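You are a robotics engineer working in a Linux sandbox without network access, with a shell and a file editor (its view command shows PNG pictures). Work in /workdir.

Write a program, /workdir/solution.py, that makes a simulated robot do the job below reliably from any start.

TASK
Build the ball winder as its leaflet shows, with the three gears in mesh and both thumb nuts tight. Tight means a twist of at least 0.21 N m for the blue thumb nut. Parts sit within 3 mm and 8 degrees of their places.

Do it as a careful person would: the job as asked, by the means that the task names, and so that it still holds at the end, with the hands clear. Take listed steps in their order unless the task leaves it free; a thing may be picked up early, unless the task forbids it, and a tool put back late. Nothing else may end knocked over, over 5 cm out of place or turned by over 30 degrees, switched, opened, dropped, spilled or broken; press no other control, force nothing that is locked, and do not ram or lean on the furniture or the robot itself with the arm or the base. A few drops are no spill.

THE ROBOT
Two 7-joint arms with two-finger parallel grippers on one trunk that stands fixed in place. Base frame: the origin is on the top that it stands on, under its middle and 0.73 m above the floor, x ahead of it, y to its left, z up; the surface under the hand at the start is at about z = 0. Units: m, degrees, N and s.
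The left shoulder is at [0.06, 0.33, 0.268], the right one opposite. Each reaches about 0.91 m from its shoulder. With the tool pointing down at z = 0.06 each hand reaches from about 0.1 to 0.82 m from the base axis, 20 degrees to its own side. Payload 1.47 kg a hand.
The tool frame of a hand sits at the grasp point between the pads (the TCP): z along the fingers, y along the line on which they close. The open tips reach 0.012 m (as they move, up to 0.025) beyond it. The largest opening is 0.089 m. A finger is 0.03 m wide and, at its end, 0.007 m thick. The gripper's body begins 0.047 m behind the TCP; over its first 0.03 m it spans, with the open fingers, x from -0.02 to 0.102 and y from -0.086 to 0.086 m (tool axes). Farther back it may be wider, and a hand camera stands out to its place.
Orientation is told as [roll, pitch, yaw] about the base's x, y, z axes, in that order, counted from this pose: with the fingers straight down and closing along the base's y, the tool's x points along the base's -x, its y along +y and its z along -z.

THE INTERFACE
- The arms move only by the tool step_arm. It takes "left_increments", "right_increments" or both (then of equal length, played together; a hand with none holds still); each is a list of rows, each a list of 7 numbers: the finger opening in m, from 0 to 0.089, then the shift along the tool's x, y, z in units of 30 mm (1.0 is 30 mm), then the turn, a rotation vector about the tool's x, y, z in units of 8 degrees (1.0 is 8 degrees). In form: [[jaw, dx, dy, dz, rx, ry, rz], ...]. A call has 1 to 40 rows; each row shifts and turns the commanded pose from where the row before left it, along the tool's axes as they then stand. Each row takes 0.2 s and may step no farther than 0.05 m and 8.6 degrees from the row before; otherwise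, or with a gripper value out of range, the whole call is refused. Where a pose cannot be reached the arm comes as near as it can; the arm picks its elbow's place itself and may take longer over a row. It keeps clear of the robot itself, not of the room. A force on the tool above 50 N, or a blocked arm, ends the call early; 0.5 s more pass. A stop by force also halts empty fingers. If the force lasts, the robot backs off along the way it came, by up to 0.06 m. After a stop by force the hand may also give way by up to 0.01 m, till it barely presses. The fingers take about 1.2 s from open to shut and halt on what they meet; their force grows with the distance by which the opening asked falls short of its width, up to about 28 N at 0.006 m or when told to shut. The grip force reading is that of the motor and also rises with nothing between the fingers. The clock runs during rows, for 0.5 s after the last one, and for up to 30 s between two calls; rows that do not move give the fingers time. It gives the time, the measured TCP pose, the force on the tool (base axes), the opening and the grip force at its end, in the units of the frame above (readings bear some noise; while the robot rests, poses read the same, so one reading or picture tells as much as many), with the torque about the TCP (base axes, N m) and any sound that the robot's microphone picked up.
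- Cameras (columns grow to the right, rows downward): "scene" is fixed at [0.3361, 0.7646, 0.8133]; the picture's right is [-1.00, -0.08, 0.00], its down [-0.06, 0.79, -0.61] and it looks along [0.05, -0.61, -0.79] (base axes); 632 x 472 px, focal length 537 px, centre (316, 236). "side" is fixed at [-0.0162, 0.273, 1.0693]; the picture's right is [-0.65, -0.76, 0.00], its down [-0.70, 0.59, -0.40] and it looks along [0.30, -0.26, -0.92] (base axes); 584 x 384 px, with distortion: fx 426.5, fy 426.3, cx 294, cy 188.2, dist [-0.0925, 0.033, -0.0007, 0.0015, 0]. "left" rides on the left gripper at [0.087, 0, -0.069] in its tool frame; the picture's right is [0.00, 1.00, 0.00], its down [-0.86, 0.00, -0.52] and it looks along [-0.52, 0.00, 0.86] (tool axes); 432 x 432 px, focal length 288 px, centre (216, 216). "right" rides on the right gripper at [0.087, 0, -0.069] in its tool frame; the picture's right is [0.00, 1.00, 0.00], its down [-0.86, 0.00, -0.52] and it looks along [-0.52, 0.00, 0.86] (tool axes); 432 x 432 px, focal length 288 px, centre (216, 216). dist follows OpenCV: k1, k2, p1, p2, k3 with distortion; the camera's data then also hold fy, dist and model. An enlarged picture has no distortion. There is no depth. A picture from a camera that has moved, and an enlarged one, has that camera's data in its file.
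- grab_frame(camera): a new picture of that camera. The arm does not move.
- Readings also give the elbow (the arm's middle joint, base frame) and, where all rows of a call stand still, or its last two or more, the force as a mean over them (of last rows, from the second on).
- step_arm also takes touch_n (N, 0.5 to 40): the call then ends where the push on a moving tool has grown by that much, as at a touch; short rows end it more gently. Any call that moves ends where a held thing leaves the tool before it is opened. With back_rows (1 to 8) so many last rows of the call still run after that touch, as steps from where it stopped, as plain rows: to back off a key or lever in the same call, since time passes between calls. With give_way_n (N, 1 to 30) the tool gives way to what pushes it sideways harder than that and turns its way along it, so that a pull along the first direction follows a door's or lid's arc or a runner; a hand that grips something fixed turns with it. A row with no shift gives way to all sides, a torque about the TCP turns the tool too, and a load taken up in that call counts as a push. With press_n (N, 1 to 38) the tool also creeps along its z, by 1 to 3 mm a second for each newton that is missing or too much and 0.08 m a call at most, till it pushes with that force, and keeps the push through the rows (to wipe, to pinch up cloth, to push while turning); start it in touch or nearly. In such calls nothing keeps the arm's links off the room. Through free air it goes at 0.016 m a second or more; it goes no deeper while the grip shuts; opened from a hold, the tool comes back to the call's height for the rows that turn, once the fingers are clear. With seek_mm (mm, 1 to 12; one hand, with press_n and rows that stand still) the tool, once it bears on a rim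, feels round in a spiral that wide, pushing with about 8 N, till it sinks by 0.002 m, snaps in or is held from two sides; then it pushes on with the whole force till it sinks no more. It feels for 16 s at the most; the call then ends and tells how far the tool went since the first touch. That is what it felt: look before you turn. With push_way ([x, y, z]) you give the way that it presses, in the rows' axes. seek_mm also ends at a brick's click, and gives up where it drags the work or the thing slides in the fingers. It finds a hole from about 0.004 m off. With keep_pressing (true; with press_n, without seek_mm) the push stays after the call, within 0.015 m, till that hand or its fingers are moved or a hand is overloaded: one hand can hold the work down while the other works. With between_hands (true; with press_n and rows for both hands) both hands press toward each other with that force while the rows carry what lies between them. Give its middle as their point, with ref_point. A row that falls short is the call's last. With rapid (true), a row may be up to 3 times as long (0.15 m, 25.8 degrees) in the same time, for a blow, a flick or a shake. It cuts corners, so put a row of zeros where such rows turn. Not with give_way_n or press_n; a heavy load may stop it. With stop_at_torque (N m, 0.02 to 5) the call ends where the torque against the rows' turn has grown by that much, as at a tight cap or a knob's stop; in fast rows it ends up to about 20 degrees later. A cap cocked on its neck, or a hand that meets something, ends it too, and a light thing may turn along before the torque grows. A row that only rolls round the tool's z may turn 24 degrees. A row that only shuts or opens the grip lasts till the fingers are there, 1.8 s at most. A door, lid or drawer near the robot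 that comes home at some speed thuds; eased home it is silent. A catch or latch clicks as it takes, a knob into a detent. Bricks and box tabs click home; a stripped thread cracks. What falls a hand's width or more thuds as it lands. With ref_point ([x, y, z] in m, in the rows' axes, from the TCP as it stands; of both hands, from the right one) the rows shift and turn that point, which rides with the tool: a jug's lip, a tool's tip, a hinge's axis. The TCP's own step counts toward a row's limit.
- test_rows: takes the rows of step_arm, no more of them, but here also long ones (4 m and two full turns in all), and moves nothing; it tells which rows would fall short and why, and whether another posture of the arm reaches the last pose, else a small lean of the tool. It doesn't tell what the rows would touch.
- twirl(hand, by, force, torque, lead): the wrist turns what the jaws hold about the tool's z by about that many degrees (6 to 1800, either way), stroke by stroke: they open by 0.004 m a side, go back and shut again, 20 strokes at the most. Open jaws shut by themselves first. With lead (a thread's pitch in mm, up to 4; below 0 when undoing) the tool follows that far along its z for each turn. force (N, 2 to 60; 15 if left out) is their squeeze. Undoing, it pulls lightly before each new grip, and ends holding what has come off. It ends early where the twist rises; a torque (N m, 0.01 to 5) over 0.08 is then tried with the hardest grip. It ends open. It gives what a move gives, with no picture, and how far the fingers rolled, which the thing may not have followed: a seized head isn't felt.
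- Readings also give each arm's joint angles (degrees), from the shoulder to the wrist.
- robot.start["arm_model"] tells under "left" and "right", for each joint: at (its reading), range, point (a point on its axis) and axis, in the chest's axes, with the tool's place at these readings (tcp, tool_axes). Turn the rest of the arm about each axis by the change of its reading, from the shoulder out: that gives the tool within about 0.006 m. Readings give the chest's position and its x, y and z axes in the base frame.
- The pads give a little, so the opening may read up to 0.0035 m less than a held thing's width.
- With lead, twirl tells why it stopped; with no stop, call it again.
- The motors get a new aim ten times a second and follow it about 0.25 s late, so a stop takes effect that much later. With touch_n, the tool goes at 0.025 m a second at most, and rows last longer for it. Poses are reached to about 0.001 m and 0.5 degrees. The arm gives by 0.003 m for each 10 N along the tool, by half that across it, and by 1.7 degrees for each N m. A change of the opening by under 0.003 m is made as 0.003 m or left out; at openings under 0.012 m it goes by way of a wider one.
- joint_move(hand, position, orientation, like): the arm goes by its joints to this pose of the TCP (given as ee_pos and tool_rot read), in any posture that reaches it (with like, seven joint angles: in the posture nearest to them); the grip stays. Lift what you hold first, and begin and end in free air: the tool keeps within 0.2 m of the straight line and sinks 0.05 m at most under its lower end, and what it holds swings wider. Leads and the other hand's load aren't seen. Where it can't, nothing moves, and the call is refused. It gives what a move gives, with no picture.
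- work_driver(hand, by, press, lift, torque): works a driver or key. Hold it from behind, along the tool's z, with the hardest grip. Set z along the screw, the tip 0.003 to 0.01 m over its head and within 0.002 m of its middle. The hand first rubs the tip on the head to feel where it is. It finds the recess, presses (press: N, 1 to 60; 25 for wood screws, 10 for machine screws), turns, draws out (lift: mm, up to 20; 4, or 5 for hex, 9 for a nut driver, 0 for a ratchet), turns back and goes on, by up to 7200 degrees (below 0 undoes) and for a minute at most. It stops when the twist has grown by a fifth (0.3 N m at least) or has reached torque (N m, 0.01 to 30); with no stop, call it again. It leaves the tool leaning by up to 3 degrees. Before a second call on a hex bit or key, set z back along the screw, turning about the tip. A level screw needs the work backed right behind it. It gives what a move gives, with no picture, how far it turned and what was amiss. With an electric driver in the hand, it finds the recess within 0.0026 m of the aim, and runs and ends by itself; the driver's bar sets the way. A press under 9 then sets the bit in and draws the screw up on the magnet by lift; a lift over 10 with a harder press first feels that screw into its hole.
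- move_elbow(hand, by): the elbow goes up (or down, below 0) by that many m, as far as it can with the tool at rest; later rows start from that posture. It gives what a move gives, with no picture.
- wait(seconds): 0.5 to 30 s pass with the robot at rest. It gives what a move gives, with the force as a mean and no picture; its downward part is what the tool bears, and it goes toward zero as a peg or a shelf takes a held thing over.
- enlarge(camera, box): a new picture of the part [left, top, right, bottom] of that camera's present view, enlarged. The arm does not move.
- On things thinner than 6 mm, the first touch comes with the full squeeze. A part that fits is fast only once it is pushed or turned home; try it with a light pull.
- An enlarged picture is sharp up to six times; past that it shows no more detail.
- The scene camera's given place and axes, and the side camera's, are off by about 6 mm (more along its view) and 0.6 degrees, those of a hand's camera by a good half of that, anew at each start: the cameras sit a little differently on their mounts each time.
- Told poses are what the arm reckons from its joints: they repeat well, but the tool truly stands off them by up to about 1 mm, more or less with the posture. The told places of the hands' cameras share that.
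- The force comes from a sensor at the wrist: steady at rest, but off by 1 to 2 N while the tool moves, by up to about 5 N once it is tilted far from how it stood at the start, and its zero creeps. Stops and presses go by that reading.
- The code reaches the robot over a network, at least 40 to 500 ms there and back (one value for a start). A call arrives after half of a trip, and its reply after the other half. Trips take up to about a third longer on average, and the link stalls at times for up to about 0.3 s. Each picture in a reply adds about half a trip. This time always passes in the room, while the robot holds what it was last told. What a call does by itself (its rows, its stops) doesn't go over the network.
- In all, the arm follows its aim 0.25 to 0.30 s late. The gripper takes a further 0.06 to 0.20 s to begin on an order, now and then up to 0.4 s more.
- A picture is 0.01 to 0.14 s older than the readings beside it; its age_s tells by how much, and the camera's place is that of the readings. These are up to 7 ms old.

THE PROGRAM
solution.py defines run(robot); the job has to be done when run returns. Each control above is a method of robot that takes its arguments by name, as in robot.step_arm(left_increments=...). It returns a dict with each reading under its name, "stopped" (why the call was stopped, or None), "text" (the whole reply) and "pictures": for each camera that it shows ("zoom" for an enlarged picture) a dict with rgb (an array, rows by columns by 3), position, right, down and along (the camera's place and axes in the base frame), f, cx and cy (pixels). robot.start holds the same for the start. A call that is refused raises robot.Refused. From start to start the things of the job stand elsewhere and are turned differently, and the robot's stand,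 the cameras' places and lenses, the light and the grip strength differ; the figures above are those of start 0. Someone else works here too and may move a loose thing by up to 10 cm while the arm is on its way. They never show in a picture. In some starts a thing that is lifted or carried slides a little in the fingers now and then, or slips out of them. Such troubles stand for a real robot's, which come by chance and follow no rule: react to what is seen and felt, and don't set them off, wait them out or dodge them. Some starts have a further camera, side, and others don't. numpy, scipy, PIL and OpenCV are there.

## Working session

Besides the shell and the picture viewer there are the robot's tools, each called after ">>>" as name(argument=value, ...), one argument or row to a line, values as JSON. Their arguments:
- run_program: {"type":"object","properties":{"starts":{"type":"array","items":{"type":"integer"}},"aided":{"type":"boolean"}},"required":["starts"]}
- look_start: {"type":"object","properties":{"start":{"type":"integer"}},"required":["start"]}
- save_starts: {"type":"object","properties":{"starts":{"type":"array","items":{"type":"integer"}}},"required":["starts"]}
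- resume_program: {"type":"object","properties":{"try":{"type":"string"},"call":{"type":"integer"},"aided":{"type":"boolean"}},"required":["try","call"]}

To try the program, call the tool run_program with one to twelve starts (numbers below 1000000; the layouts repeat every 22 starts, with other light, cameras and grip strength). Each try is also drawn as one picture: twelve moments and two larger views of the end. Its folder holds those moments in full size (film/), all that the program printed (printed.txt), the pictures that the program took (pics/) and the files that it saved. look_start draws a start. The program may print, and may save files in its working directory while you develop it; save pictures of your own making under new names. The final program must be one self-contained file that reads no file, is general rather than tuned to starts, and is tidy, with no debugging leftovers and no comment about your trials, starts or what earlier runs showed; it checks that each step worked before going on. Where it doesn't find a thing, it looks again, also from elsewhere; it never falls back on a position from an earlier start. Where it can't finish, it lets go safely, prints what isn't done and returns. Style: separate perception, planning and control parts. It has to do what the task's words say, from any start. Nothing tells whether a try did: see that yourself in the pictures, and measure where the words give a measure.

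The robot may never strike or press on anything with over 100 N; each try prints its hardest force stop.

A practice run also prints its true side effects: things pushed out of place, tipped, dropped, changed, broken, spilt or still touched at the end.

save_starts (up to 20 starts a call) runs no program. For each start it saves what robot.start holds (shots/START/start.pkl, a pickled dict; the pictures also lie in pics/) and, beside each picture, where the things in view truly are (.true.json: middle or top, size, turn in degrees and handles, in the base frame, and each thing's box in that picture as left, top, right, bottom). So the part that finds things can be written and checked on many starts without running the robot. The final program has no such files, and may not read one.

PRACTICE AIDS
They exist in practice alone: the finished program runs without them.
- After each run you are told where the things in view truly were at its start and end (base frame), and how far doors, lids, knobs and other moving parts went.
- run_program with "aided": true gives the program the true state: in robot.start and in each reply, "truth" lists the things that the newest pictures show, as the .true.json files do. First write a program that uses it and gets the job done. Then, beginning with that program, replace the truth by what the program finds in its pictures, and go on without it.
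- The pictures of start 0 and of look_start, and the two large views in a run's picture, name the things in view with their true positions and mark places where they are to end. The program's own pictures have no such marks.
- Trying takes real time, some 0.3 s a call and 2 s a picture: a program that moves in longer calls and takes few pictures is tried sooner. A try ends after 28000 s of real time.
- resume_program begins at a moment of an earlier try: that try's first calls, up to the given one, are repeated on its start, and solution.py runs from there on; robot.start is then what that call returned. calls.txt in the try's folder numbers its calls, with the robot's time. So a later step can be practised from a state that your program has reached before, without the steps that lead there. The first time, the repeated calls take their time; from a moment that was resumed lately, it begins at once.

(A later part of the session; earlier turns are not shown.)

```bash
cd /workdir/dev && cat src/20_view.py src/24_fit.py src/30_find.py
```

```text
# =============================================================================
# PERCEPTION
# =============================================================================

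CAMERA_IN_TOOL = make_pose([0.087, 0, -0.069],
                           np.array([[0, 1, 0], unit([-0.8556, 0, -0.5177]),
                                     unit([-0.5177, 0, 0.8556])]).T)
TINTS = np.array([[1, -1, 0], [0, -0.8, 0.8], [0.053, 0.053, 0.053]], np.float32)
EDGE_COLOURS = np.array([[0.2, 0.35, 0.15], [0.9, -0.9, 0], [0.4, 0.4, -0.8]], np.float32)


def tints(rgb):
    """Colours as two ratios, which hardly depend on the light, and a weakly weighted brightness."""
    return np.log(np.asarray(rgb, np.float32) + 8) @ TINTS.T


@functools.cache
def colour_odds(material):
    """How likely the material is to show each colour of a 64 x 64 x 64 table."""
    scatter, *shades = MATERIALS[material]
    shades = tints(shades)
    colours = tints(np.indices((64, 64, 64)).reshape(3, -1).T * 4 + 1.5)
    misses = []
    for start, run in zip(shades, np.diff(shades, axis=0)):
        share = np.clip((colours - start) @ run / (run @ run), 0, 1)
        misses.append(((colours - start - share[:, None] * run) ** 2).sum(1))
    volume = scatter ** 2 * (distance(shades[0], shades[-1]) + 2.7 * scatter)
    return (1 + np.min(misses, axis=0) / (2 * scatter) ** 2) ** -3 / volume


@functools.cache
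def likeness_table(material):
    """From 0 to 1: how much each colour speaks for the material, before each of the BACKDROPS."""
    own = colour_odds(material) + 0.09 * colour_odds("steel") * (material in GLOSSY)
    others = np.max([colour_odds(m) for m in MATERIALS if m != material and m not in BACKDROPS[-1]], axis=0)
    rivals = [0.12 * others + sum(colour_odds(m) for m in grounds if m != material) for grounds in BACKDROPS]
    return np.array([own / (own + rival) for rival in rivals], np.float32)


@dataclass
class Optics:
    """How one camera differs from its data sheet, and the base's pose once that is known."""
    mount_error: np.ndarray = field(default_factory=lambda: np.eye(4))
    gains: np.ndarray = field(default_factory=lambda: np.ones(3))
    base: np.ndarray = None

    def balance_on_mat(self, views):
        """Set the colour gains so that the mat shows its usual tint."""
        pixels = np.vstack([view.rgb[(view.backdrop == 0) & ~view.hidden][::7] for view in views])
        cast = np.median(tints(pixels), 0) - tints(MATERIALS["mat"][2])
        self.gains = np.exp(np.linalg.solve(TINTS, -cast * [1, 1, 0]))


class View:
    """A picture together with the pose of the camera that took it.

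    The screens are (shape, pose) pairs of things that stand in the camera's way.
    """

    def __init__(self, picture, optics, screens=()):
        self.picture, self.optics = picture, optics
        self.rgb = picture["rgb"]
        self.f = picture["f"]
        self.centre = np.array([picture["cx"], picture["cy"]]) - 0.5
        self.size = np.array(self.rgb.shape[1::-1])
        axes = np.array([picture["right"], picture["down"], picture["along"]], float).T
        self.told = make_pose(picture["position"], Rotation.from_matrix(axes).as_matrix())
        self.pose = self.told @ optics.mount_error
        self.screens = [screen for screen in screens if self.may_show(*screen)]
        self._smoothed, self._likeness = {}, {}

    def renewed(self):
        """The same picture under the camera's latest calibration."""
        return View(self.picture, self.optics, self.screens)

    def may_show(self, shape, pose):
        sight = apply(pose, shape.middle) - self.eye
        half_field = angle_between(*self.rays([(0, 0), self.size])) / 2
        size = np.degrees(np.arcsin(min(1, shape.reach / np.linalg.norm(sight))))
        return size == 90 or angle_between(sight, self.rays(self.size / 2)) < half_field + size + 2

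    @property
    def eye(self):
        return self.pose[:3, 3]

    @property
    def tool(self):
        return self.told @ inverse(CAMERA_IN_TOOL)

    def project(self, points):
        local = (np.asarray(points) - self.eye) @ self.pose[:3, :3]
        return self.centre + self.f * local[..., :2] / np.maximum(local[..., 2:], 1e-3)

    def rays(self, pixels):
        flat = (np.asarray(pixels, float) - self.centre) / self.f
        return unit(np.concatenate([flat, np.ones_like(flat[..., :1])], -1) @ self.pose[:3, :3].T)

    def on_level(self, pixels, z):
        rays = self.rays(pixels)
        return self.eye + rays * (z - self.eye[2]) / np.minimum(rays[..., 2:], -1e-3)

    def inside(self, pixels, border=2):
        return ((pixels >= border) & (pixels <= self.size - 1 - border)).all(-1)

    def scale(self, point):
        """Pixels per metre at a point."""
        return self.f / max((point - self.eye) @ self.pose[:3, 2], 1e-3)

    def smoothed(self, sigma):
        """The picture as brightness and two colour differences, blurred."""
        if sigma not in self._smoothed:
            opponent = self.rgb.astype(np.float32) @ EDGE_COLOURS.T
            self._smoothed[sigma] = cv2.GaussianBlur(opponent, (0, 0), sigma)
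        return self._smoothed[sigma]

    def likeness(self, material):
        if material not in self._likeness:
            self._likeness[material] = likeness_table(material)[self.backdrop, self.colour_numbers]
        return self._likeness[material]

    def balanced(self):
        soft = cv2.GaussianBlur(self.rgb, (0, 0), 0.8)
        return np.clip(np.where(soft > 250, soft, (soft + 8.0) * self.optics.gains - 8), 0, 255)

    def colour_numbers(self):
        return self.balanced.astype(np.int32) // 4 @ np.array([4096, 64, 1], np.int32)

    def backdrop(self):
        """For each pixel, which of the BACKDROPS it shows where no part stands."""
        labels = np.full(self.rgb.shape[:2], len(BACKDROPS) - 1, np.uint8)
        if self.optics.base is not None:
            pixels = np.indices(labels.shape)[::-1].transpose(1, 2, 0)
            off_mat = beyond(MAT_AREA, self.optics.base, self.on_level(pixels, MAT_LEVEL))
            labels[off_mat < -2 * MM], labels[off_mat > 6 * MM] = 0, 1
            labels[self.mask([(BASE_SHAPE, self.optics.base)], MM)] = len(BACKDROPS) - 1
        return labels

    def mask(self, things, grow=0.0):
        """The silhouette of some (shape, pose) pairs, each grown by this many metres."""
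        mask = np.zeros(self.rgb.shape[:2], np.uint8)
        for shape, pose in things:
            if not self.may_show(shape, pose):
                continue
            rim = int(round(2 * grow * min(self.scale(apply(pose, shape.middle)), 25 * self.f)))
            for solid in shape.solids:
                corners = apply(pose, solid)
                if ((corners - self.eye) @ self.pose[:3, 2]).min() > 3 * MM:
                    paint_hull(mask, self.project(corners), rim)
        return mask > 0

    def hidden(self):
        return self.mask(self.screens, 2.5 * MM)


def paint_hull(mask, pixels, rim=0):
    hull = cv2.convexHull((np.clip(pixels, -5e4, 5e4) * 8).round().astype(np.int32))
    cv2.fillConvexPoly(mask, hull, 1, shift=3)
    if rim > 1:
        cv2.polylines(mask, [hull], True, 1, rim, shift=3)


def sample(image, pixels):
    pixels = pixels.astype(np.float32)
    return cv2.remap(image, pixels[..., 0], pixels[..., 1], cv2.INTER_LINEAR,
                     borderMode=cv2.BORDER_REPLICATE)


@dataclass
class Edges:
    """The edges of a shape that one view should show."""
    index: np.ndarray      # which of the shape's edge samples
    points: np.ndarray
    pixels: np.ndarray
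    normals: np.ndarray    # across the edge in the picture; outward on the outline
    outline: np.ndarray
    weights: np.ndarray    # length in pixels that each sample stands for


def screens_before(view, shape, pose, screens, margin=0.0):
    """Those of the view's own screens, and of the given ones, that may hide some of a shape."""
    middle = apply(pose, shape.middle)
    return [(other, place) for other, place in (*view.screens, *screens)
            if other.may_hide(*apply(inverse(place), [view.eye, middle]), shape.reach + margin)]


def expected_edges(view, shape, pose, screens):
    index, outline = shape.visible_edges(apply(inverse(pose), view.eye))
    points = apply(pose, shape.points[index])
    pixels = view.project(points)
    keep = view.inside(pixels, 3)
    for other, place in screens:
        local = inverse(place)
        keep[keep] = ~other.crossings(apply(local, view.eye), apply(local, points[keep]), 0.25 * MM)[0]
    index, outline, points, pixels = index[keep], outline[keep], points[keep], pixels[keep]
    steps = (shape.tangents[index] * shape.lengths[index, None]) @ pose[:3, :3].T
    along = view.project(points + steps) - pixels
    normals = unit(along[:, ::-1] * [1, -1])
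    outward = (shape.left[index] + shape.right[index]) @ pose[:3, :3].T
    flip = ((view.project(points + 0.1 * MM * outward) - pixels) * normals).sum(1) < 0
    normals[flip] *= -1
    return Edges(index, points, pixels, normals, outline, np.linalg.norm(along, axis=1))


def find_edges(view, edges, reach, colour=None):
    """Look across each expected edge for the real one, up to reach pixels away.

    With a colour, only the outline counts: where that material ends or, for the mat, begins.
    Returns the offsets in pixels and a confidence from 0 to 1.
    """
    step = 1.0 if reach > 5 else 0.5
    offsets = np.arange(-reach - 2 * step, reach + 2.1 * step, step)
    line = edges.pixels[:, None] + offsets[:, None] * edges.normals[:, None]
    side = (edges.normals[:, ::-1] * [1, -1])[:, None]
    image = view.smoothed(1.5 if reach > 5 else 0.9)
    before, after = sample(image, line - 1.2 * side), sample(image, line + 1.2 * side)
    colours = (before + after) / 2
    contrast = np.sqrt(60 / (colours[:, 1:-1, 0] + 25))
    across = np.linalg.norm(colours[:, 2:] - colours[:, :-2], axis=2) / (2 * step) * contrast
    lengthways = np.linalg.norm(after - before, axis=2)[:, 1:-1] / 2.4 * contrast
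    low, peak, high = across[:, :-2], across[:, 1:-1], across[:, 2:]
    strength = np.maximum(peak - 1.5 * lengthways[:, 1:-1], 0)
    quality = np.where((peak >= low) & (peak > high), strength ** 2 / (strength ** 2 + 4.0), 0)
    merit = quality * (1 + strength) ** 0.3 * np.exp(-0.5 * (offsets[2:-2] / (0.6 * reach)) ** 2)
    if colour:
        inside = (sample(view.likeness(colour), line) - 0.5) * (-1 if colour == "mat" else 1)
        gain = np.cumsum(inside, axis=1)[:, 2:-2] * step
        quality *= edges.outline[:, None] * np.exp((gain - gain.max(1, keepdims=True)) / 2.5)
        merit = quality * (1 + strength) ** 0.3
    best = merit.argmax(1)
    rows = np.arange(len(best))
    low, peak, high = low[rows, best], peak[rows, best], high[rows, best]
    fraction = np.clip(0.5 * (low - high) / np.minimum(low - 2 * peak + high, -1e-6), -0.5, 0.5)
    return offsets[2:-2][best] + fraction * step, quality[rows, best]


def edge_gradients(view, edges):
    """How each edge sample moves across its edge, in pixels, as its point moves."""
    local = (edges.points - view.eye) @ view.pose[:3, :3]
    slope = -(edges.normals * local[:, :2]).sum(1) / local[:, 2]
    return (np.column_stack([edges.normals, slope]) * view.f / local[:, 2:]) @ view.pose[:3, :3].T


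def edge_weights(edges, offsets, confidence, reach):
    agreement = 1 / (1 + (offsets / (0.35 * reach)) ** 2)
    return confidence * agreement * np.minimum(edges.weights, 12) / 12 * np.where(edges.outline, 1, 0.6)


def twisted(twist):
    """The pose that a shift, twist[:3], and a rotation vector, twist[3:], lead to."""
    return make_pose(twist[:3], rotation(twist[3:]))


WOBBLE = 0.3 * MM           # how far the tool stands off its told pose, posture by posture
MOUNT_SPREAD = np.array([3 * MM, 3 * MM, 6 * MM, 0.006, 0.006, 0.006])


def spread(sideways, upward, tilt, spin):
    """How far a pose may be off, along and about its own axes, in mm and degrees."""
    return np.concatenate([np.array([sideways, sideways, upward]) * MM, np.radians([tilt, tilt, spin])])


class Fit:
    """Brings a shape's edges onto the edges in some views, by least squares.

    The doubt holds along and about the axes of a frame, by default at the
    shape's middle.  Riders are further (shape, pose) pairs that move with it.
    Besides the pose the fit finds each view's wobble and, when calibrating, a
    correction to the mount of the camera that took the views.
    """

    def __init__(self, shape, pose, views, doubt, screens=(), frame=None, riders=(),
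                 wobble=WOBBLE, calibrating=False):
        self.pieces, self.views = [(shape, pose), *riders], views
        self.frame = pose @ make_pose(shape.middle) if frame is None else frame
        self.screens = [[screens_before(view, *piece, [*screens, *self.pieces[:i], *self.pieces[i + 1:]], doubt[0])
                         for i, piece in enumerate(self.pieces)] for view in views]
        mount = MOUNT_SPREAD if calibrating else np.zeros(6)
        self.prior = np.maximum(np.concatenate([doubt, mount, np.full(3 * len(views), wobble)]), 1e-7) ** -2.0
        self.values = np.zeros(len(self.prior))
        self.support = self.seen = 0.0

    @property
    def motion(self):
        return self.frame @ twisted(self.values[:6]) @ inverse(self.frame)

    @property
    def pose(self):
        return self.motion @ self.pieces[0][1]

    @property
    def mount_change(self):
        return twisted(self.values[6:12])

    def motion_in(self, number):
        """How the shape seems to have moved, as seen in one of the views."""
        camera = self.views[number].pose
        wobbled = shifted(self.motion, self.values[12 + 3 * number:15 + 3 * number])
        return camera @ inverse(self.mount_change) @ inverse(camera) @ wobbled

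    def refine(self, *reaches_mm, colour=None, body=None):
        """One step for each reach, the distance within which edges are looked for.

        With a colour, only the outline counts; with a body, only that piece of the shape.
        """
        for reach in reaches_mm:
            normal, pull = np.diag(self.prior), -self.prior * self.values
            matched = self.seen = 0.0
            for number, (view, screens) in enumerate(zip(self.views, self.screens)):
                for (shape, pose), before in zip(self.pieces, screens):
                    edges = expected_edges(view, body or shape, self.motion_in(number) @ pose, before)
                    if len(edges.points) >= 5:
                        scale = view.scale(edges.points.mean(0))
                        pixels = max(2.0, reach * MM * scale)
                        offsets, confidence = find_edges(view, edges, pixels, colour)
                        rows, weights = self._rows(number, edges), edge_weights(edges, offsets, confidence, pixels)
                        normal += rows.T @ (rows * weights[:, None])
                        pull += rows.T @ (weights * offsets)
                        share = edges.weights / scale * np.where(edges.outline, 1, 0.3)
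                        matched += share @ (confidence * np.exp(-0.5 * (offsets / (0.6 + 0.15 * MM * scale)) ** 2))
                        self.seen += share.sum()
            self.values = self.values + np.linalg.solve(normal, pull)
            self.support = matched / max(self.seen, 1e-9)
            self.errors = np.sqrt(np.diag(np.linalg.inv(normal)))  #DBG
        return self

    def _rows(self, number, edges):
        """How each edge sample moves in a view as each of the values changes."""
        view = self.views[number]
        slopes, own, camera = edge_gradients(view, edges), self.frame[:3, :3], view.pose[:3, :3]
        pivot = self.frame[:3, 3] + own @ self.values[:3]
        rows = np.zeros((len(slopes), len(self.values)))
        rows[:, :12] = np.hstack([slopes @ own, np.cross(edges.points - pivot, slopes) @ own,
                                  -slopes @ camera, -np.cross(edges.points - view.eye, slopes) @ camera])
        rows[:, 12 + 3 * number:15 + 3 * number] = slopes
        return rows


GOOD_SCORE, FAIR_SCORE = 0.45, 0.3


@dataclass
class Sighting:
    """A pose that explains some pictures, and how well it does, from 0 to 1."""
    pose: np.ndarray
    score: float
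    support: float = 0.0        # the share of its edges that the pictures show


def resting_turns(kind, tilt):
    """Orientations in which the part may lie with its axis tilted this much."""
    headings = (0,) if tilt in (0, 180) else range(0, 360, 18 if tilt > 30 else 45)
    if kind.teeth:
        spins = np.linspace(0, 360 / kind.teeth, 6 if tilt == 0 else 3 if tilt < 30 else 1, endpoint=False)
    else:
        spins = np.arange(0, max(kind.period, 1), 15 if tilt < 30 else 90)
    return [turn(EZ, h) @ turn(EY, tilt) @ turn(EZ, spin - h * (tilt < 30))
            for h in headings for spin in spins]


class SilhouetteSearch:
    """Slides a part's silhouette over the patches of its colour round a place in several views."""
    CELL = 1.2 * MM

    def __init__(self, kind, place, radius, views, screens):
        self.shape, self.body, self.place = kind.shape, kind.body, place
        self.half = int(1.4 * kind.body.reach / self.CELL)
        self.slack = int((1.3 * radius + 0.02 + 0.6 * kind.body.reach) / self.CELL)
        steps = np.arange(-radius, radius + MM, 1.5 * MM)
        self.grid = np.array(list(itertools.product(place[0] + steps, place[1] + steps,
                                                    np.array(kind.perches) * MM)))
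        self.base = views[0].optics.base
        self.patches = [self._patch(view, kind.colour, screens) for view in views]

    def _patch(self, view, colour, screens):
        zoom = 1 / (view.scale(self.place) * self.CELL)
        evidence = (view.likeness(colour) - 0.5) * ~(view.hidden | view.mask(screens))
        evidence = cv2.GaussianBlur(evidence, (0, 0), 0.4 / zoom)
        side = 2 * (self.half + self.slack) + 1
        corner = side // 2 - zoom * view.project(self.place)
        return view, zoom, cv2.warpAffine(evidence, np.column_stack([zoom * np.eye(2), corner]), (side, side))

    def best_pose(self, matrix):
        """The best resting pose with this orientation, and its evidence."""
        corners = (self.body.corners - self.body.middle) @ matrix.T
        feet = (self.shape.corners - self.body.middle) @ matrix.T
        feet = feet[feet[:, 2] < feet[:, 2].min() + BOARD_LEVEL]
        feet = feet[::len(feet) // 60 + 1]
        heights = (ground_level(self.base, self.grid[:, None] + feet) - feet[:, 2]).max(1)
        middles = self.grid + heights[:, None] * EZ
        reference = np.append(self.place[:2], np.median(heights))
        total = np.zeros(len(middles))
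        for view, zoom, patch in self.patches:
            pixels = (view.project(reference + corners) - view.project(reference)) * zoom + self.half
            stamp = np.zeros((2 * self.half + 1,) * 2, np.uint8)
            for solid in np.split(pixels, np.cumsum([len(s) for s in self.body.solids[:-1]])):
                paint_hull(stamp, solid)
            sums = cv2.matchTemplate(patch, stamp.astype(np.float32), cv2.TM_CCORR)
            at = (view.project(middles) - view.project(self.place)) * zoom + self.slack
            at = np.clip(at.round().astype(int), 0, 2 * self.slack)
            total += sums[at[:, 1], at[:, 0]]
        best = total.argmax()
        return make_pose(middles[best] - matrix @ self.body.middle, matrix), total[best]


def edge_support(shape, pose, views, screens):
    return Fit(shape, pose, views, spread(1, 1, 1, 1), screens).refine(0.5).support


def colour_share(kind, pose, views, screens):
    """How much of the part's silhouette has its colour, and how much of a band around it."""
    inside, around = [], []
    for view in views:
        free, likeness = ~(view.hidden | view.mask(screens)), view.likeness(kind.colour)
        body = view.mask([(kind.body, pose)])
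        near, far = (view.mask([(kind.shape, pose)], grow) for grow in (1.5 * MM, 5 * MM))
        inside.append(likeness[body & free])
        around.append(likeness[far & ~near & free])
    return tuple(float(np.concatenate(shares + [[0]]).mean()) for shares in (inside, around))


def settle(kind, pose, views, screens, doubt, reach=3.0):
    """Fit a part to the views from a guess that is good to about reach mm, and rate the result."""
    doubt = doubt if kind.period else np.append(doubt[:5], 1e-6)
    coarse, fine = ([r for r in reaches if r <= reach] for reaches in ((5, 4, 3, 2.5, 2), (1.5, 1, 1, 0.7, 0.5)))
    fit = Fit(kind.shape, pose, views, doubt, screens)
    fit.refine(*coarse, colour=kind.colour, body=kind.body).refine(*fine)
    lying = abs(pose[2, 2]) < 0.5
    for slide in (0, 5, -5, 10, -10)[:5 if lying else 1] if coarse else ():
        if fit.support < 0.55:
            guess = pose @ make_pose(slide * MM * EZ)
            plain = Fit(kind.shape, guess, views, doubt, screens).refine(*coarse, *fine)
            fit = max(fit, plain, key=lambda f: f.support)
    inside, around = colour_share(kind, fit.pose, views, screens)
    return Sighting(fit.pose, float(np.sqrt(fit.support) * max(inside - around, 0)), fit.support)


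def turned_to_marker(kind, pose, views, screens):
    pitch = 360 / kind.teeth
    poses = [spun(pose, pitch * k) for k in range(round(kind.period / pitch))]
    return max(poses, key=lambda p: edge_support(kind.marker, p, views, screens))


def views_of(place, views, most=4):
    """The views that show a place best, none of them hidden there."""
    def off_centre(view):
        return distance(view.project(place), view.size / 2)

    def shows(view):
        pixel = view.project(place)
        return view.inside(pixel, 4) and not view.hidden[int(pixel[1]), int(pixel[0])]

    return sorted(filter(shows, views), key=off_centre)[:most]


def locate(kind, place, radius, views, screens=(), sure=0.62):
    """The best explanation of the views by a part that rests, any way up, round a place."""
    search = SilhouetteSearch(kind, place, radius, views, screens)
    guesses = []
    for tilt in kind.rests:
        ranked = sorted((search.best_pose(m) for m in resting_turns(kind, tilt)), key=lambda g: -g[1])
        lead = ranked[0][0]
        axis = 0 if kind.period == 360 and not kind.teeth else 2
        rivals = [g for g in ranked if angle_between(g[0][:3, axis], lead[:3, axis]) > 70]
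        guesses.append(ranked[:1] + rivals[:1])
    most = max(family[0][1] for family in guesses)
    best = Sighting(guesses[0][0][0], 0.0)
    for tilt, family in zip(kind.rests, guesses):
        doubt = spread(4, 0.5, 0.7, 10) if tilt in (0, 180) else spread(4, 4, 8, 10)
        for pose, evidence in family:
            if evidence > max(0.6 * most - 10, 0):
                found = settle(kind, pose, views, screens, doubt)
                found.score *= 0.75 if found.pose[2, 2] < -0.5 else 1
                best = max(best, found, key=lambda sighting: sighting.score)
        if best.score > sure:
            break
    if kind.marker and best.score > 0:
        best.pose = turned_to_marker(kind, best.pose, views, screens)
        best = settle(kind, best.pose, views, screens, spread(1, 1, 2, 2), 0.7)
    return best


class GroundMap:
    """What the views say about each spot of a level plane over the bench."""

    def __init__(self, frame, xs, ys, cell):
        self.cell = cell
        x, y = np.meshgrid(np.arange(*xs, cell), np.arange(*ys, cell), indexing="ij")
        self.points = apply(frame, np.stack([x, y, np.zeros_like(x)], -1))

    def spot(self, index, z):
        return np.append(self.points[index][:2], z)

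    def likeness(self, material, z, views, screens=()):
        """The mean likeness at height z; less where few views see a spot."""
        total, count = np.zeros((2, *self.points.shape[:2]), np.float32)
        for view in views:
            pixels = view.project(self.points * [1, 1, 0] + z * EZ)
            free = (~(view.hidden | view.mask(screens, 2 * MM))).astype(np.float32)
            seen = sample(free, pixels) * view.inside(pixels)
            total += seen * sample(view.likeness(material), pixels)
            count += seen
        return total / (count + 0.5)

    def likely_places(self, kind, views, screens):
        """Places where the colour and size of a patch suit the part, the likeliest first."""
        z = MAT_LEVEL + min(kind.body.middle[2], 25 * MM)
        likeness = self.likeness(kind.colour, z, views, screens)
        size = max(kind.body.high[0], 8 * MM) / self.cell
        peaks = cv2.GaussianBlur(likeness, (0, 0), 0.55 * size) - cv2.GaussianBlur(likeness, (0, 0), 1.8 * size)
        while peaks.max() > 0.08:
            index = np.unravel_index(peaks.argmax(), peaks.shape)
            yield self.spot(index, z)
            cv2.circle(peaks, (int(index[1]), int(index[0])), int(size + 6 * MM / self.cell), 0, -1)


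def find_base(view):
    """The pose of the board-sized gap in the mat, or None."""
    ground = GroundMap(np.eye(4), (0.0, 0.8), (-0.6, 0.6), 4 * MM)
    seen = sample((~view.hidden).astype(np.float32), view.project(ground.points)) * view.inside(view.project(ground.points))
    evidence = (0.5 - 1.5 * ground.likeness("mat", BOARD_LEVEL, [view])) * seen
    spots = np.moveaxis(np.indices((101, 101)) - 50, 0, -1) * ground.cell
    guesses = []
    for yaw in range(-90, 90, 4):
        outside = beyond(BOARD_AREA, make_pose(matrix=turn(EZ, yaw)), np.dstack([spots, 0 * spots[..., 0]]))
        stamp = (outside < 0) - 2.0 * ((outside > 10 * MM) & (outside < 35 * MM))
        sums = cv2.filter2D(evidence.astype(np.float32), -1, stamp / np.abs(stamp).sum(), borderType=cv2.BORDER_CONSTANT)
        index = np.unravel_index(sums.argmax(), sums.shape)
        guesses.append((sums[index], yaw, ground.spot(index, BOARD_LEVEL)))
    _, yaw, middle = max(guesses, key=lambda guess: guess[0])
    fit = Fit(BASE_SHAPE, make_pose(middle, turn(EZ, yaw)), [view], spread(10, 8, 0.1, 5))
    if fit.refine(12, 10, 8, 6, 4, colour="mat").refine(3, 2, 1).support < 0.4:
        return None

    def hole_brightness(pose):
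        holes = np.array([(*hole, 0) for hole in (*POST_HOLES, GUIDE_HOLE)]) * MM
        return sample(view.smoothed(1.5), view.project(apply(pose, holes))[None])[..., 0].sum()

    pose = min(fit.pose, spun(fit.pose, 180), key=hole_brightness)
    return make_pose([*pose[:2, 3], BOARD_LEVEL], turn(EZ, heading(pose[:3, 0])))


def calibrate(optics, views):
    """Fit the base and the camera's mount together.  Returns whether that worked."""
    random = np.random.default_rng(0)
    for attempt in range(8):
        fit = Fit(BASE_SHAPE, optics.base, views, spread(20, 3, 0.1, 5), calibrating=True)
        fit.values[6:9] = random.normal(0, 2 * MM, 3) * (attempt > 0)
        fit.refine(20, 16, 12, 10, 8, 6, 4, 3, colour="mat").refine(2, 2, 1.5, 1, 1, 0.7, 0.5, 0.5)
        if fit.support > 0.65:
            optics.mount_error, optics.base = optics.mount_error @ fit.mount_change, fit.pose
            optics.balance_on_mat([view.renewed() for view in views])
            return True
    return False
```

```bash
cd /workdir/dev && cat src/32_bench.py src/50_arm.py src/52_clear.py src/54_route.py
```

```text
@dataclass(eq=False)
class Part:
    kind: Kind
    pose: np.ndarray
    state: str = "loose"        # or "held", "fitted"
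    views: list = field(default_factory=list)   # close-ups of it as it lies now

    @property
    def middle(self):
        return apply(self.pose, self.kind.shape.middle)

    @property
    def tilt(self):
        return angle_between(self.pose[:3, 2], EZ)

    @property
    def blocks(self):
        return [block.at(self.pose, 2 * MM * (self.state == "loose")) for block in self.kind.blocks]

    @property
    def piece(self):
        return self.kind.shape, self.pose


class Bench:
    """What is known of the base and of the parts around it."""

    def __init__(self):
        self.base = None
        self.parts = []
        self.perches = []       # what parts stood on before they were taken

    def of_kind(self, kind, state=None):
        return [part for part in self.parts if part.kind is kind and state in (None, part.state)]

    def others(self, without):
        return [part for part in self.parts if part not in without and part.state != "held"]

    def screens(self, *without):
        return ([(BASE_SHAPE, self.base), (LEAFLET_SHAPE, self.base)]
                + [part.piece for part in self.others(without)])

    def blocks(self, *without):
        if self.base is None:
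            return [slab((-1000, 1000), (520 * side, 1500 * side), (0, 2000)) for side in (1, -1)]
        return ([block.at(self.base) for block in ROOM_BLOCKS + BASE_BLOCKS] + self.perches
                + [block for part in self.others(without) for block in part.blocks])

    def missing(self):
        return [kind for kind in KINDS if len(self.of_kind(kind)) < kind.count]

    def likely_places(self, kind, views, screens):
        return GroundMap(self.base, *PARTS_AREA, 3 * MM).likely_places(kind, views, screens)

    def take_stock(self, views):
        """Find in the views those parts that are not yet known."""
        for kind in self.missing():
            wanted = kind.count - len(self.of_kind(kind))
            sightings = []
            for place in itertools.islice(self.likely_places(kind, views, self.screens()), wanted + 4):
                screens = self.screens() + [(kind.shape, s.pose) for s in sightings if s.score > FAIR_SCORE]
                near = views_of(place, views)
                if len(near) >= 2:
                    sightings.append(locate(kind, place, 8 * MM + 0.4 * kind.body.reach, near, screens))
                if sum(s.score > GOOD_SCORE for s in sightings) == wanted:
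                    break
            for sighting in sorted(sightings, key=lambda s: -s.score)[:wanted]:
                LOG.append((kind, sighting, ' '.join('%.2f' % s.score for s in sightings if s.score > 0.1)))  #DBG
                if sighting.score > FAIR_SCORE:
                    self.parts.append(Part(kind, sighting.pose))


# =============================================================================
# PLANNING
# =============================================================================

TOOL_DOWN = np.diag([-1.0, 1.0, -1.0])


def tool_down(yaw=0.0, pitch=0.0):
    return turn(EZ, yaw) @ turn(EY, pitch) @ TOOL_DOWN


def turns_about(axis, radians):
    """A stack of rotation matrices about the y (1) or z (2) axis."""
    i, j = (axis + 1) % 3, (axis + 2) % 3
    out = np.zeros(np.shape(radians) + (3, 3))
    out[..., axis, axis] = 1
    out[..., i, i] = out[..., j, j] = np.cos(radians)
    out[..., j, i] = np.sin(radians)
    out[..., i, j] = -out[..., j, i]
    return out


class Arm:
    """Kinematics of one arm.  Stretched upright, its joints turn about z and y by turns."""

    def __init__(self, model, chest):
        self.limits = np.array(model["range"], float)
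        undo, points, axes = np.eye(4), [], []
        for point, axis, angle in zip(np.array(model["point"]), model["axis"], model["at"]):
            points.append(apply(undo, point) + chest)
            axes.append(undo[:3, :3] @ axis)
            undo = undo @ turned(np.eye(4), turn(axis, -angle), point)
        self.signs = np.sign(np.sum(axes, axis=1))
        self.shoulder, elbow, wrist = points[1], points[3], points[5]
        self.upper, self.fore = elbow - self.shoulder, wrist - elbow
        self.hand = apply(undo, model["tcp"]) + chest - wrist
        self.upright_tool = turn(EZ, 180)

    def links(self, joints):
        """Rotations of the seven links, and the elbow, wrist and TCP, for many postures."""
        angles = np.radians(np.atleast_2d(joints) * self.signs)
        frames = [turns_about(2, angles[:, 0])]
        for i in range(1, 7):
            frames.append(frames[-1] @ turns_about(1 if i % 2 else 2, angles[:, i]))
        elbow = self.shoulder + frames[2] @ self.upper
        wrist = elbow + frames[3] @ self.fore
        return frames, elbow, wrist, wrist + frames[5] @ self.hand

    def tools(self, joints):
        frames, _, _, tcp = self.links(joints)
        poses = np.tile(np.eye(4), (len(tcp), 1, 1))
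        poses[:, :3, :3], poses[:, :3, 3] = frames[6] @ self.upright_tool, tcp
        return poses

    def postures(self, tool, step=3.0):
        """Joint angles that put the tool at a pose, sampled along the last joint's range."""
        last = np.radians(np.arange(-171, 171.1, step))
        sixth = tool[:3, :3] @ self.upright_tool @ turns_about(2, -last)
        span = tool[:3, 3] - sixth @ self.hand - self.shoulder
        upper, fore = self.upper[[2, 0]] @ [1, 1j], self.fore[[2, 0]] @ [1, 1j]
        length = np.linalg.norm(span, axis=1)
        cosine = (length ** 2 - abs(upper) ** 2 - abs(fore) ** 2) / (2 * abs(upper) * abs(fore))
        bend = np.arccos(np.clip(cosine, -1, 1)) + np.angle(upper / fore)
        chord = upper * np.exp(-1j * bend) + fore
        local = np.einsum("nji,nj->ni", sixth, span)
        sine = local[:, 1] / np.where(abs(chord.imag) < 1e-9, 1e-9, chord.imag)
        usable = (abs(cosine) < 1) & (abs(sine) < 1)
        last, sixth, bend, chord, local, sine = (
            np.concatenate([v[usable]] * 2) for v in (last, sixth, bend, chord, local, sine))
        roll = -np.arcsin(sine)
        roll[len(roll) // 2:] = np.pi - roll[len(roll) // 2:]
        nod = np.arctan2(chord.imag * np.cos(roll), chord.real) - np.arctan2(local[:, 0], local[:, 2])
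        third = sixth @ turns_about(1, -nod) @ turns_about(2, -roll) @ turns_about(1, -bend)
        lift = np.arccos(np.clip(third[:, 2, 2], -1, 1))
        first = np.arctan2(third[:, 1, 2], third[:, 0, 2])
        twist = np.arctan2(third[:, 2, 1], -third[:, 2, 0])
        rest = [bend, roll, nod, last]
        joints = np.degrees(np.vstack([np.column_stack([first, lift, twist] + rest),
                                       np.column_stack([first + np.pi, -lift, twist + np.pi] + rest)]))
        centres = self.limits.mean(1)
        joints = wrap(joints * self.signs - centres) + centres
        return joints[self.slack(joints) > 2]

    def slack(self, joints):
        """Degrees left to the nearest joint limit."""
        return np.minimum(joints - self.limits[:, 0], self.limits[:, 1] - joints).min(-1)

    def balls(self, joints):
        """Centres of the balls in LINK_BALLS, for many postures."""
        frames, elbow, wrist, tcp = self.links(joints)
        origins = [self.shoulder] * 3 + [elbow, wrist, wrist, tcp]
        frames[6] = frames[6] @ self.upright_tool
        mirror = np.array([1, self.signs[0], 1])
        return np.stack([origins[link] + frames[link] @ (centre * mirror)
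                         for link, centre in zip(BALL_LINKS, BALL_CENTRES)], 1)


# Balls that enclose the right arm's links (the left is its mirror image):
# link, centre in the link's axes and radius, in mm.
LINK_BALLS = np.array([
    (0, 0, 0, 0, 54), (1, 0, 70, 0, 54), (1, 0, 70, 55, 54), (1, 0, 70, 115, 56),
    (1, 0, 5, 120, 52), (2, 0, 0, 180, 50), (2, 25, 0, 240, 52), (2, 52, 0, 293, 52),
    (3, 0, -70, 0, 52), (3, -40, -68, 40, 52), (3, -77, -65, 85, 52), (3, -77, 0, 90, 48),
    (3, -77, 0, 145, 46), (4, 0, 0, -150, 44), (4, 0, -45, -100, 40), (4, 0, -65, -50, 38),
    (4, 0, -58, 0, 44), (5, 0, 0, 0, 48), (5, -76, 0, -20, 48), (5, -76, 0, 40, 45),
    (6, 0, 0, -175, 46), (6, 0, 18, -122, 44), (6, 0, -18, -122, 44), (6, 0, 28, -72, 38),
    (6, 0, -28, -72, 38), (6, 92, 0, -81, 23), (6, -42, 0, -100, 26), (6, 0, 30, -8, 32),
    (6, 0, -30, -8, 32)], float)
BALL_LINKS = LINK_BALLS[:, 0].astype(int)
BALL_CENTRES, BALL_RADII = LINK_BALLS[:, 1:4] * MM, LINK_BALLS[:, 4] * MM
BALL_PAIRS = np.array([(i, j) for i, j in itertools.combinations(range(len(LINK_BALLS)), 2)
                       if BALL_LINKS[j] - BALL_LINKS[i] >= 3
                       or (BALL_LINKS[i], BALL_LINKS[j]) == (4, 6) and LINK_BALLS[j, 3] > -150]).T


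def tip_reach(opening):
    """How far the fingertips reach beyond the TCP; they swing forward as they close."""
    sideways = 0.0355 - (0.0887 - opening) / 2
    return 0.012 + np.sqrt(0.055 ** 2 - sideways ** 2) - 0.042


def finger_solids(opening):
    """Pad, pad holder and linkage of both fingers, in the tool frame."""
    y, z = opening / 2 / MM, tip_reach(opening) / MM
    linkage = [(y + 3, z - 42), (y + 16, z - 42), (y + 52, z - 66), (y + 44, z - 84), (y + 8, -52)]
    finger = [box((-16, 16), (y, y + 6.5), (z - 40, z)),
              box((-10, 10), (y + 6.5, y + 13.5), (z - 48, z - 8)),
              np.array([(x, *corner) for corner in linkage for x in (-14, 14)]) * MM]
    return finger + [solid * [1, -1, 1] for solid in finger]


HAND_BODY = [
    np.vstack([box((-25, 25), (-52, 52), (-48, -47)), box((-38, 38), (-50, 50), (-153, -152))]),
    lathe((-200, 42), (-153, 42), count=12),
    box((-12, 12), (-53, 53), (-178, -153)),
    box((-57, -30), (-18, 18), (-121, -79)),
    np.array([(x, y, z) for y in (-14, 14)
              for x, z in ((74, -75), (96, -62), (110, -85), (88, -99))]) * MM,
    np.array([(x, y, z) for y in (-6, 6)
              for x, z in ((34, -128), (34, -114), (80, -84), (86, -97))]) * MM]


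def surface_points(solids, spacing):
    """Points that cover the faces of convex solids about this densely, corners included."""
    points = []
    for solid in solids:
        for a, b, c in solid[ConvexHull(solid).simplices]:
            n = int(max(distance(a, b), distance(a, c), distance(b, c)) / (0.6 * spacing)) + 1
            i, j = np.nonzero(np.add.outer(np.arange(n + 1), np.arange(n + 1)) <= n)
            points.append(a + np.outer(i / n, b - a) + np.outer(j / n, c - a))
    corners = [solid for solid in solids if len(solid) <= 16]
    return np.vstack([thinned(np.vstack(points), spacing)] + corners)


def thinned(points, spacing):
    return points[np.unique(np.round(points / spacing).astype(int), axis=0, return_index=True)[1]]


class Cloud:
    """Points on something that moves with the tool: fine for close work, coarse for travel."""
    COARSE = 16 * MM

    def __init__(self, fine):
        self.fine, self.coarse = fine, thinned(fine, self.COARSE)


@functools.cache
def body_points():
    return surface_points(HAND_BODY, 6 * MM)


@functools.cache
def hand_cloud(opening_mm):
    return Cloud(np.vstack([surface_points(finger_solids(opening_mm * MM), 3 * MM), body_points()]))


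@functools.cache
def finger_shape(opening_mm):
    palm = box((-27, 27), (-52, 52), (-60, -45))
    return Shape(finger_solids(opening_mm * MM) + [palm], spacing=20 * MM)


@functools.cache
def ball_shape(radius_mm):
    angles = np.radians([-75, -45, -15, 15, 45, 75])
    profile = zip(1.04 * radius_mm * np.sin(angles), 1.08 * radius_mm * np.cos(angles))
    return Shape([lathe(*profile, count=10)], spacing=50 * MM)


class Obstacles:
    """Boxes, cylinders and balls, for signed distances."""

    def __init__(self, blocks):
        self.blocks = list(blocks)
        to_local = np.array([inverse(b.pose) for b in self.blocks], np.float32)
        self.axes, self.offsets = to_local[:, :3, :3], to_local[:, :3, 3]
        self.halves = np.array([b.half for b in self.blocks], np.float32)
        self.round = np.array([b.round for b in self.blocks])
        self.padding = np.array([b.padding for b in self.blocks], np.float32)

    def distances(self, points, which=slice(None)):
        """Distance from each point (rows) to each block (columns)."""
        axes, is_round = self.axes[which], self.round[which]
        local = points.astype(np.float32) @ axes.reshape(-1, 3).T + self.offsets[which].ravel()
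        x, y, z = (np.abs(local[:, i::3]) for i in range(3))
        half = self.halves[which]
        x = np.where(is_round, np.sqrt(x * x + y * y), x) - half[:, 0]
        y = np.where(is_round, -1, y - half[:, 1])
        z = z - half[:, 2]
        outside = np.sqrt(np.maximum(x, 0) ** 2 + np.maximum(y, 0) ** 2 + np.maximum(z, 0) ** 2)
        return outside + np.minimum(np.maximum(np.maximum(x, y), z), 0) - self.padding[which]

    def clearance(self, cloud, poses, enough=20 * MM):
        """The least gap between the blocks and a cloud at any of the poses, up to enough."""
        poses = np.reshape(poses, (-1, 4, 4))
        centre = cloud.coarse.mean(0)
        size = np.linalg.norm(cloud.coarse - centre, axis=1).max()
        slack = enough + 1.5 * Cloud.COARSE
        near = self.distances(poses[:, :3, :3] @ centre + poses[:, :3, 3]) < size + slack
        least = enough
        for pose, candidates in zip(poses, near):
            which = np.flatnonzero(candidates)
            if len(which):
                which = which[self.distances(apply(pose, cloud.coarse), which).min(0) < slack]
            if len(which):
                least = min(least, self.distances(apply(pose, cloud.fine), which).min())
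            if least < 0:
                break
        return float(least)


CENTRE_POLE = ((-250, 70), (-45, 45), (0, 900))


class Space:
    """Where one arm may go, with the other arm standing as it does."""
    TRAVEL_GAP = 14 * MM
    LINK_GAP = 12 * MM

    def __init__(self, arm, blocks, other_arm, other_joints):
        self.arm = arm
        others = [Block(make_pose(centre), (0, 0, 0), False, radius) for centre, radius
                  in zip(other_arm.balls(other_joints)[0], BALL_RADII + 8 * MM)]
        columns = [drum(r, 0, top, *a.shoulder[:2] / MM)
                   for a in (arm, other_arm) for r, top in ((66, 14), (52, 270))]
        self.obstacles = Obstacles([*blocks, slab(*CENTRE_POLE), *others, *columns[2:], *columns[:2]])

    def link_gaps(self, joints):
        """The least gap of the arm's links to anything, for many postures."""
        balls = self.arm.balls(joints)
        links = BALL_LINKS < 6
        gaps = self.obstacles.distances(balls[:, links].reshape(-1, 3))
        gaps = gaps.reshape(len(balls), links.sum(), -1) - BALL_RADII[links, None]
        gaps[:, BALL_LINKS[links] < 2, -2:] = 1
        i, j = BALL_PAIRS
        own = np.linalg.norm(balls[:, i] - balls[:, j], axis=2) - BALL_RADII[i] - BALL_RADII[j]
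        return np.minimum(gaps.min((1, 2)), own.min(1) + 8 * MM)

    def postures(self, tool, near=None, step=2.0):
        """Clear postures for a tool pose with their costs, the most comfortable first."""
        joints = self.arm.postures(tool, step)
        if len(joints) == 0:
            return joints, np.zeros(0)
        gaps = self.link_gaps(joints)
        joints, gaps = joints[gaps > self.LINK_GAP], gaps[gaps > self.LINK_GAP]
        elbows = self.arm.links(joints)[1]
        cost = (np.maximum(0, 1 - self.arm.slack(joints) / 22) ** 2 * 3
                + np.maximum(0, 1 - gaps / (50 * MM)) ** 2 * 3
                + np.maximum(0, 1 - np.abs(joints[:, 5]) / 25) ** 2
                + np.maximum(0, 1 - joints[:, 3] / 50) ** 2 * 3
                + np.maximum(0, 0.5 - elbows[:, 2]) * 2
                + (joints[:, 2] / 150) ** 2 + (joints[:, 4] / 150) ** 2)
        if near is not None:
            cost = cost + np.linalg.norm(joints - near, axis=1) / 150
        order = np.argsort(cost)
        return joints[order], cost[order]

    def follow(self, joints, tools, checked=0):
        """Postures that carry on smoothly from these joints through the poses, or None."""
        path = [joints]
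        for tool in tools:
            options = self.arm.postures(tool, step=1.0)
            if len(options) == 0:
                return None
            change = np.linalg.norm(options - path[-1], axis=1)
            if change.min() > 60:
                return None
            path.append(options[change.argmin()])
        path = np.array(path[checked:])
        if self.link_gaps(path).min() < self.LINK_GAP or self.arm.slack(path).min() < 4:
            return None
        return path

    def sight_gap(self, joints, eye, target, size):
        """By how much the view of a thing of this radius misses everything else."""
        shares = np.linspace(0.1, 1 - size / distance(eye, target), 16)
        points = eye + shares[:, None] * (target - eye)
        links = BALL_LINKS < 5
        own = np.linalg.norm(points[:, None] - self.arm.balls(joints)[0, links], axis=2) - BALL_RADII[links]
        gaps = np.minimum(self.obstacles.distances(points).min(1), own.min(1))
        return float((gaps - size * shares).min())

    def passable(self, start, end, cloud, gap, link_gap):
        count = int(np.abs(end - start).max() / 2.5) + 2
        joints = start + np.linspace(0, 1, count)[:, None] * (end - start)
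        return (self.link_gaps(joints).min() >= link_gap
                and self.obstacles.clearance(cloud, self.arm.tools(joints), gap) >= gap)

    def route(self, start, end, cloud, tries=400):
        """Postures to pass through, joint by joint in straight lines, or None."""
        if self.obstacles.clearance(cloud, self.arm.tools(start)) < 0:
            free = self._way_out(start, cloud)
            rest = free is not None and self.route(free, end, cloud, tries)
            return [free] + rest if rest else None
        ends = np.array([start, end])
        gap = min(self.TRAVEL_GAP, 0.8 * self.obstacles.clearance(cloud, self.arm.tools(ends)))
        link_gap = min(self.LINK_GAP, self.link_gaps(ends).min() - 2 * MM)
        if gap < 0:
            return None

        def passable(a, b):
            return self.passable(a, b, cloud, gap, link_gap)

        if passable(start, end):
            return [end]
        for rise in (0.04, 0.08, 0.13, 0.2):
            raised = [self.follow(q, [shifted(self.arm.tools(q)[0], rise * k * EZ) for k in (0.5, 1)])
                      for q in ends]
            if raised[0] is not None and raised[1] is not None:
                path = [start, raised[0][-1], raised[1][-1], end]
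                if all(passable(a, b) for a, b in zip(path, path[1:])):
                    return self._shortened(path, passable)
        path = self._grow_trees(start, end, passable, tries)
        return path and self._shortened(path, passable)

    def _way_out(self, joints, cloud):
        """The nearest posture with some room round the hand, for a hand that starts without."""
        for reach, way in itertools.product((0.02, 0.04, 0.07), (EZ, EY, -EY, EX, -EX)):
            path = self.follow(joints, [shifted(self.arm.tools(joints)[0], reach * way)], checked=1)
            if path is not None and self.obstacles.clearance(cloud, self.arm.tools(path[-1])) > 8 * MM:
                return path[-1]
        return None

    def _grow_trees(self, start, end, passable, tries):
        random = np.random.default_rng(0)
        trees = [[(start, None)], [(end, None)]]

        def extend(tree, goal, reach):
            node = min(tree, key=lambda n: distance(n[0], goal))
            step = goal - node[0]
            joints = node[0] + step * min(1, reach / max(np.linalg.norm(step), 1e-9))
            if passable(node[0], joints):
                tree.append((joints, node))
                return tree[-1]
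            return None

        def branch(node):
            return [] if node is None else [node[0]] + branch(node[1])

        for attempt in range(tries):
            blend = start + random.random() * (end - start)
            goal = blend + random.normal(0, 20 + attempt / 8, 7)
            goal = np.clip(goal, self.arm.limits[:, 0] + 5, self.arm.limits[:, 1] - 5)
            side = attempt % 2
            grown = extend(trees[side], goal, 45)
            met = grown and extend(trees[1 - side], grown[0], 1e6)
            if met:
                path = branch(grown)[::-1] + branch(met)[1:]
                return path[::-1] if side else path
        return None

    @staticmethod
    def _shortened(path, passable):
        short, i = [], 0
        while i < len(path) - 1:
            i = next((j for j in range(len(path) - 1, i + 1, -1) if passable(path[i], path[j])), i + 1)
            short.append(path[i])
        return short
```

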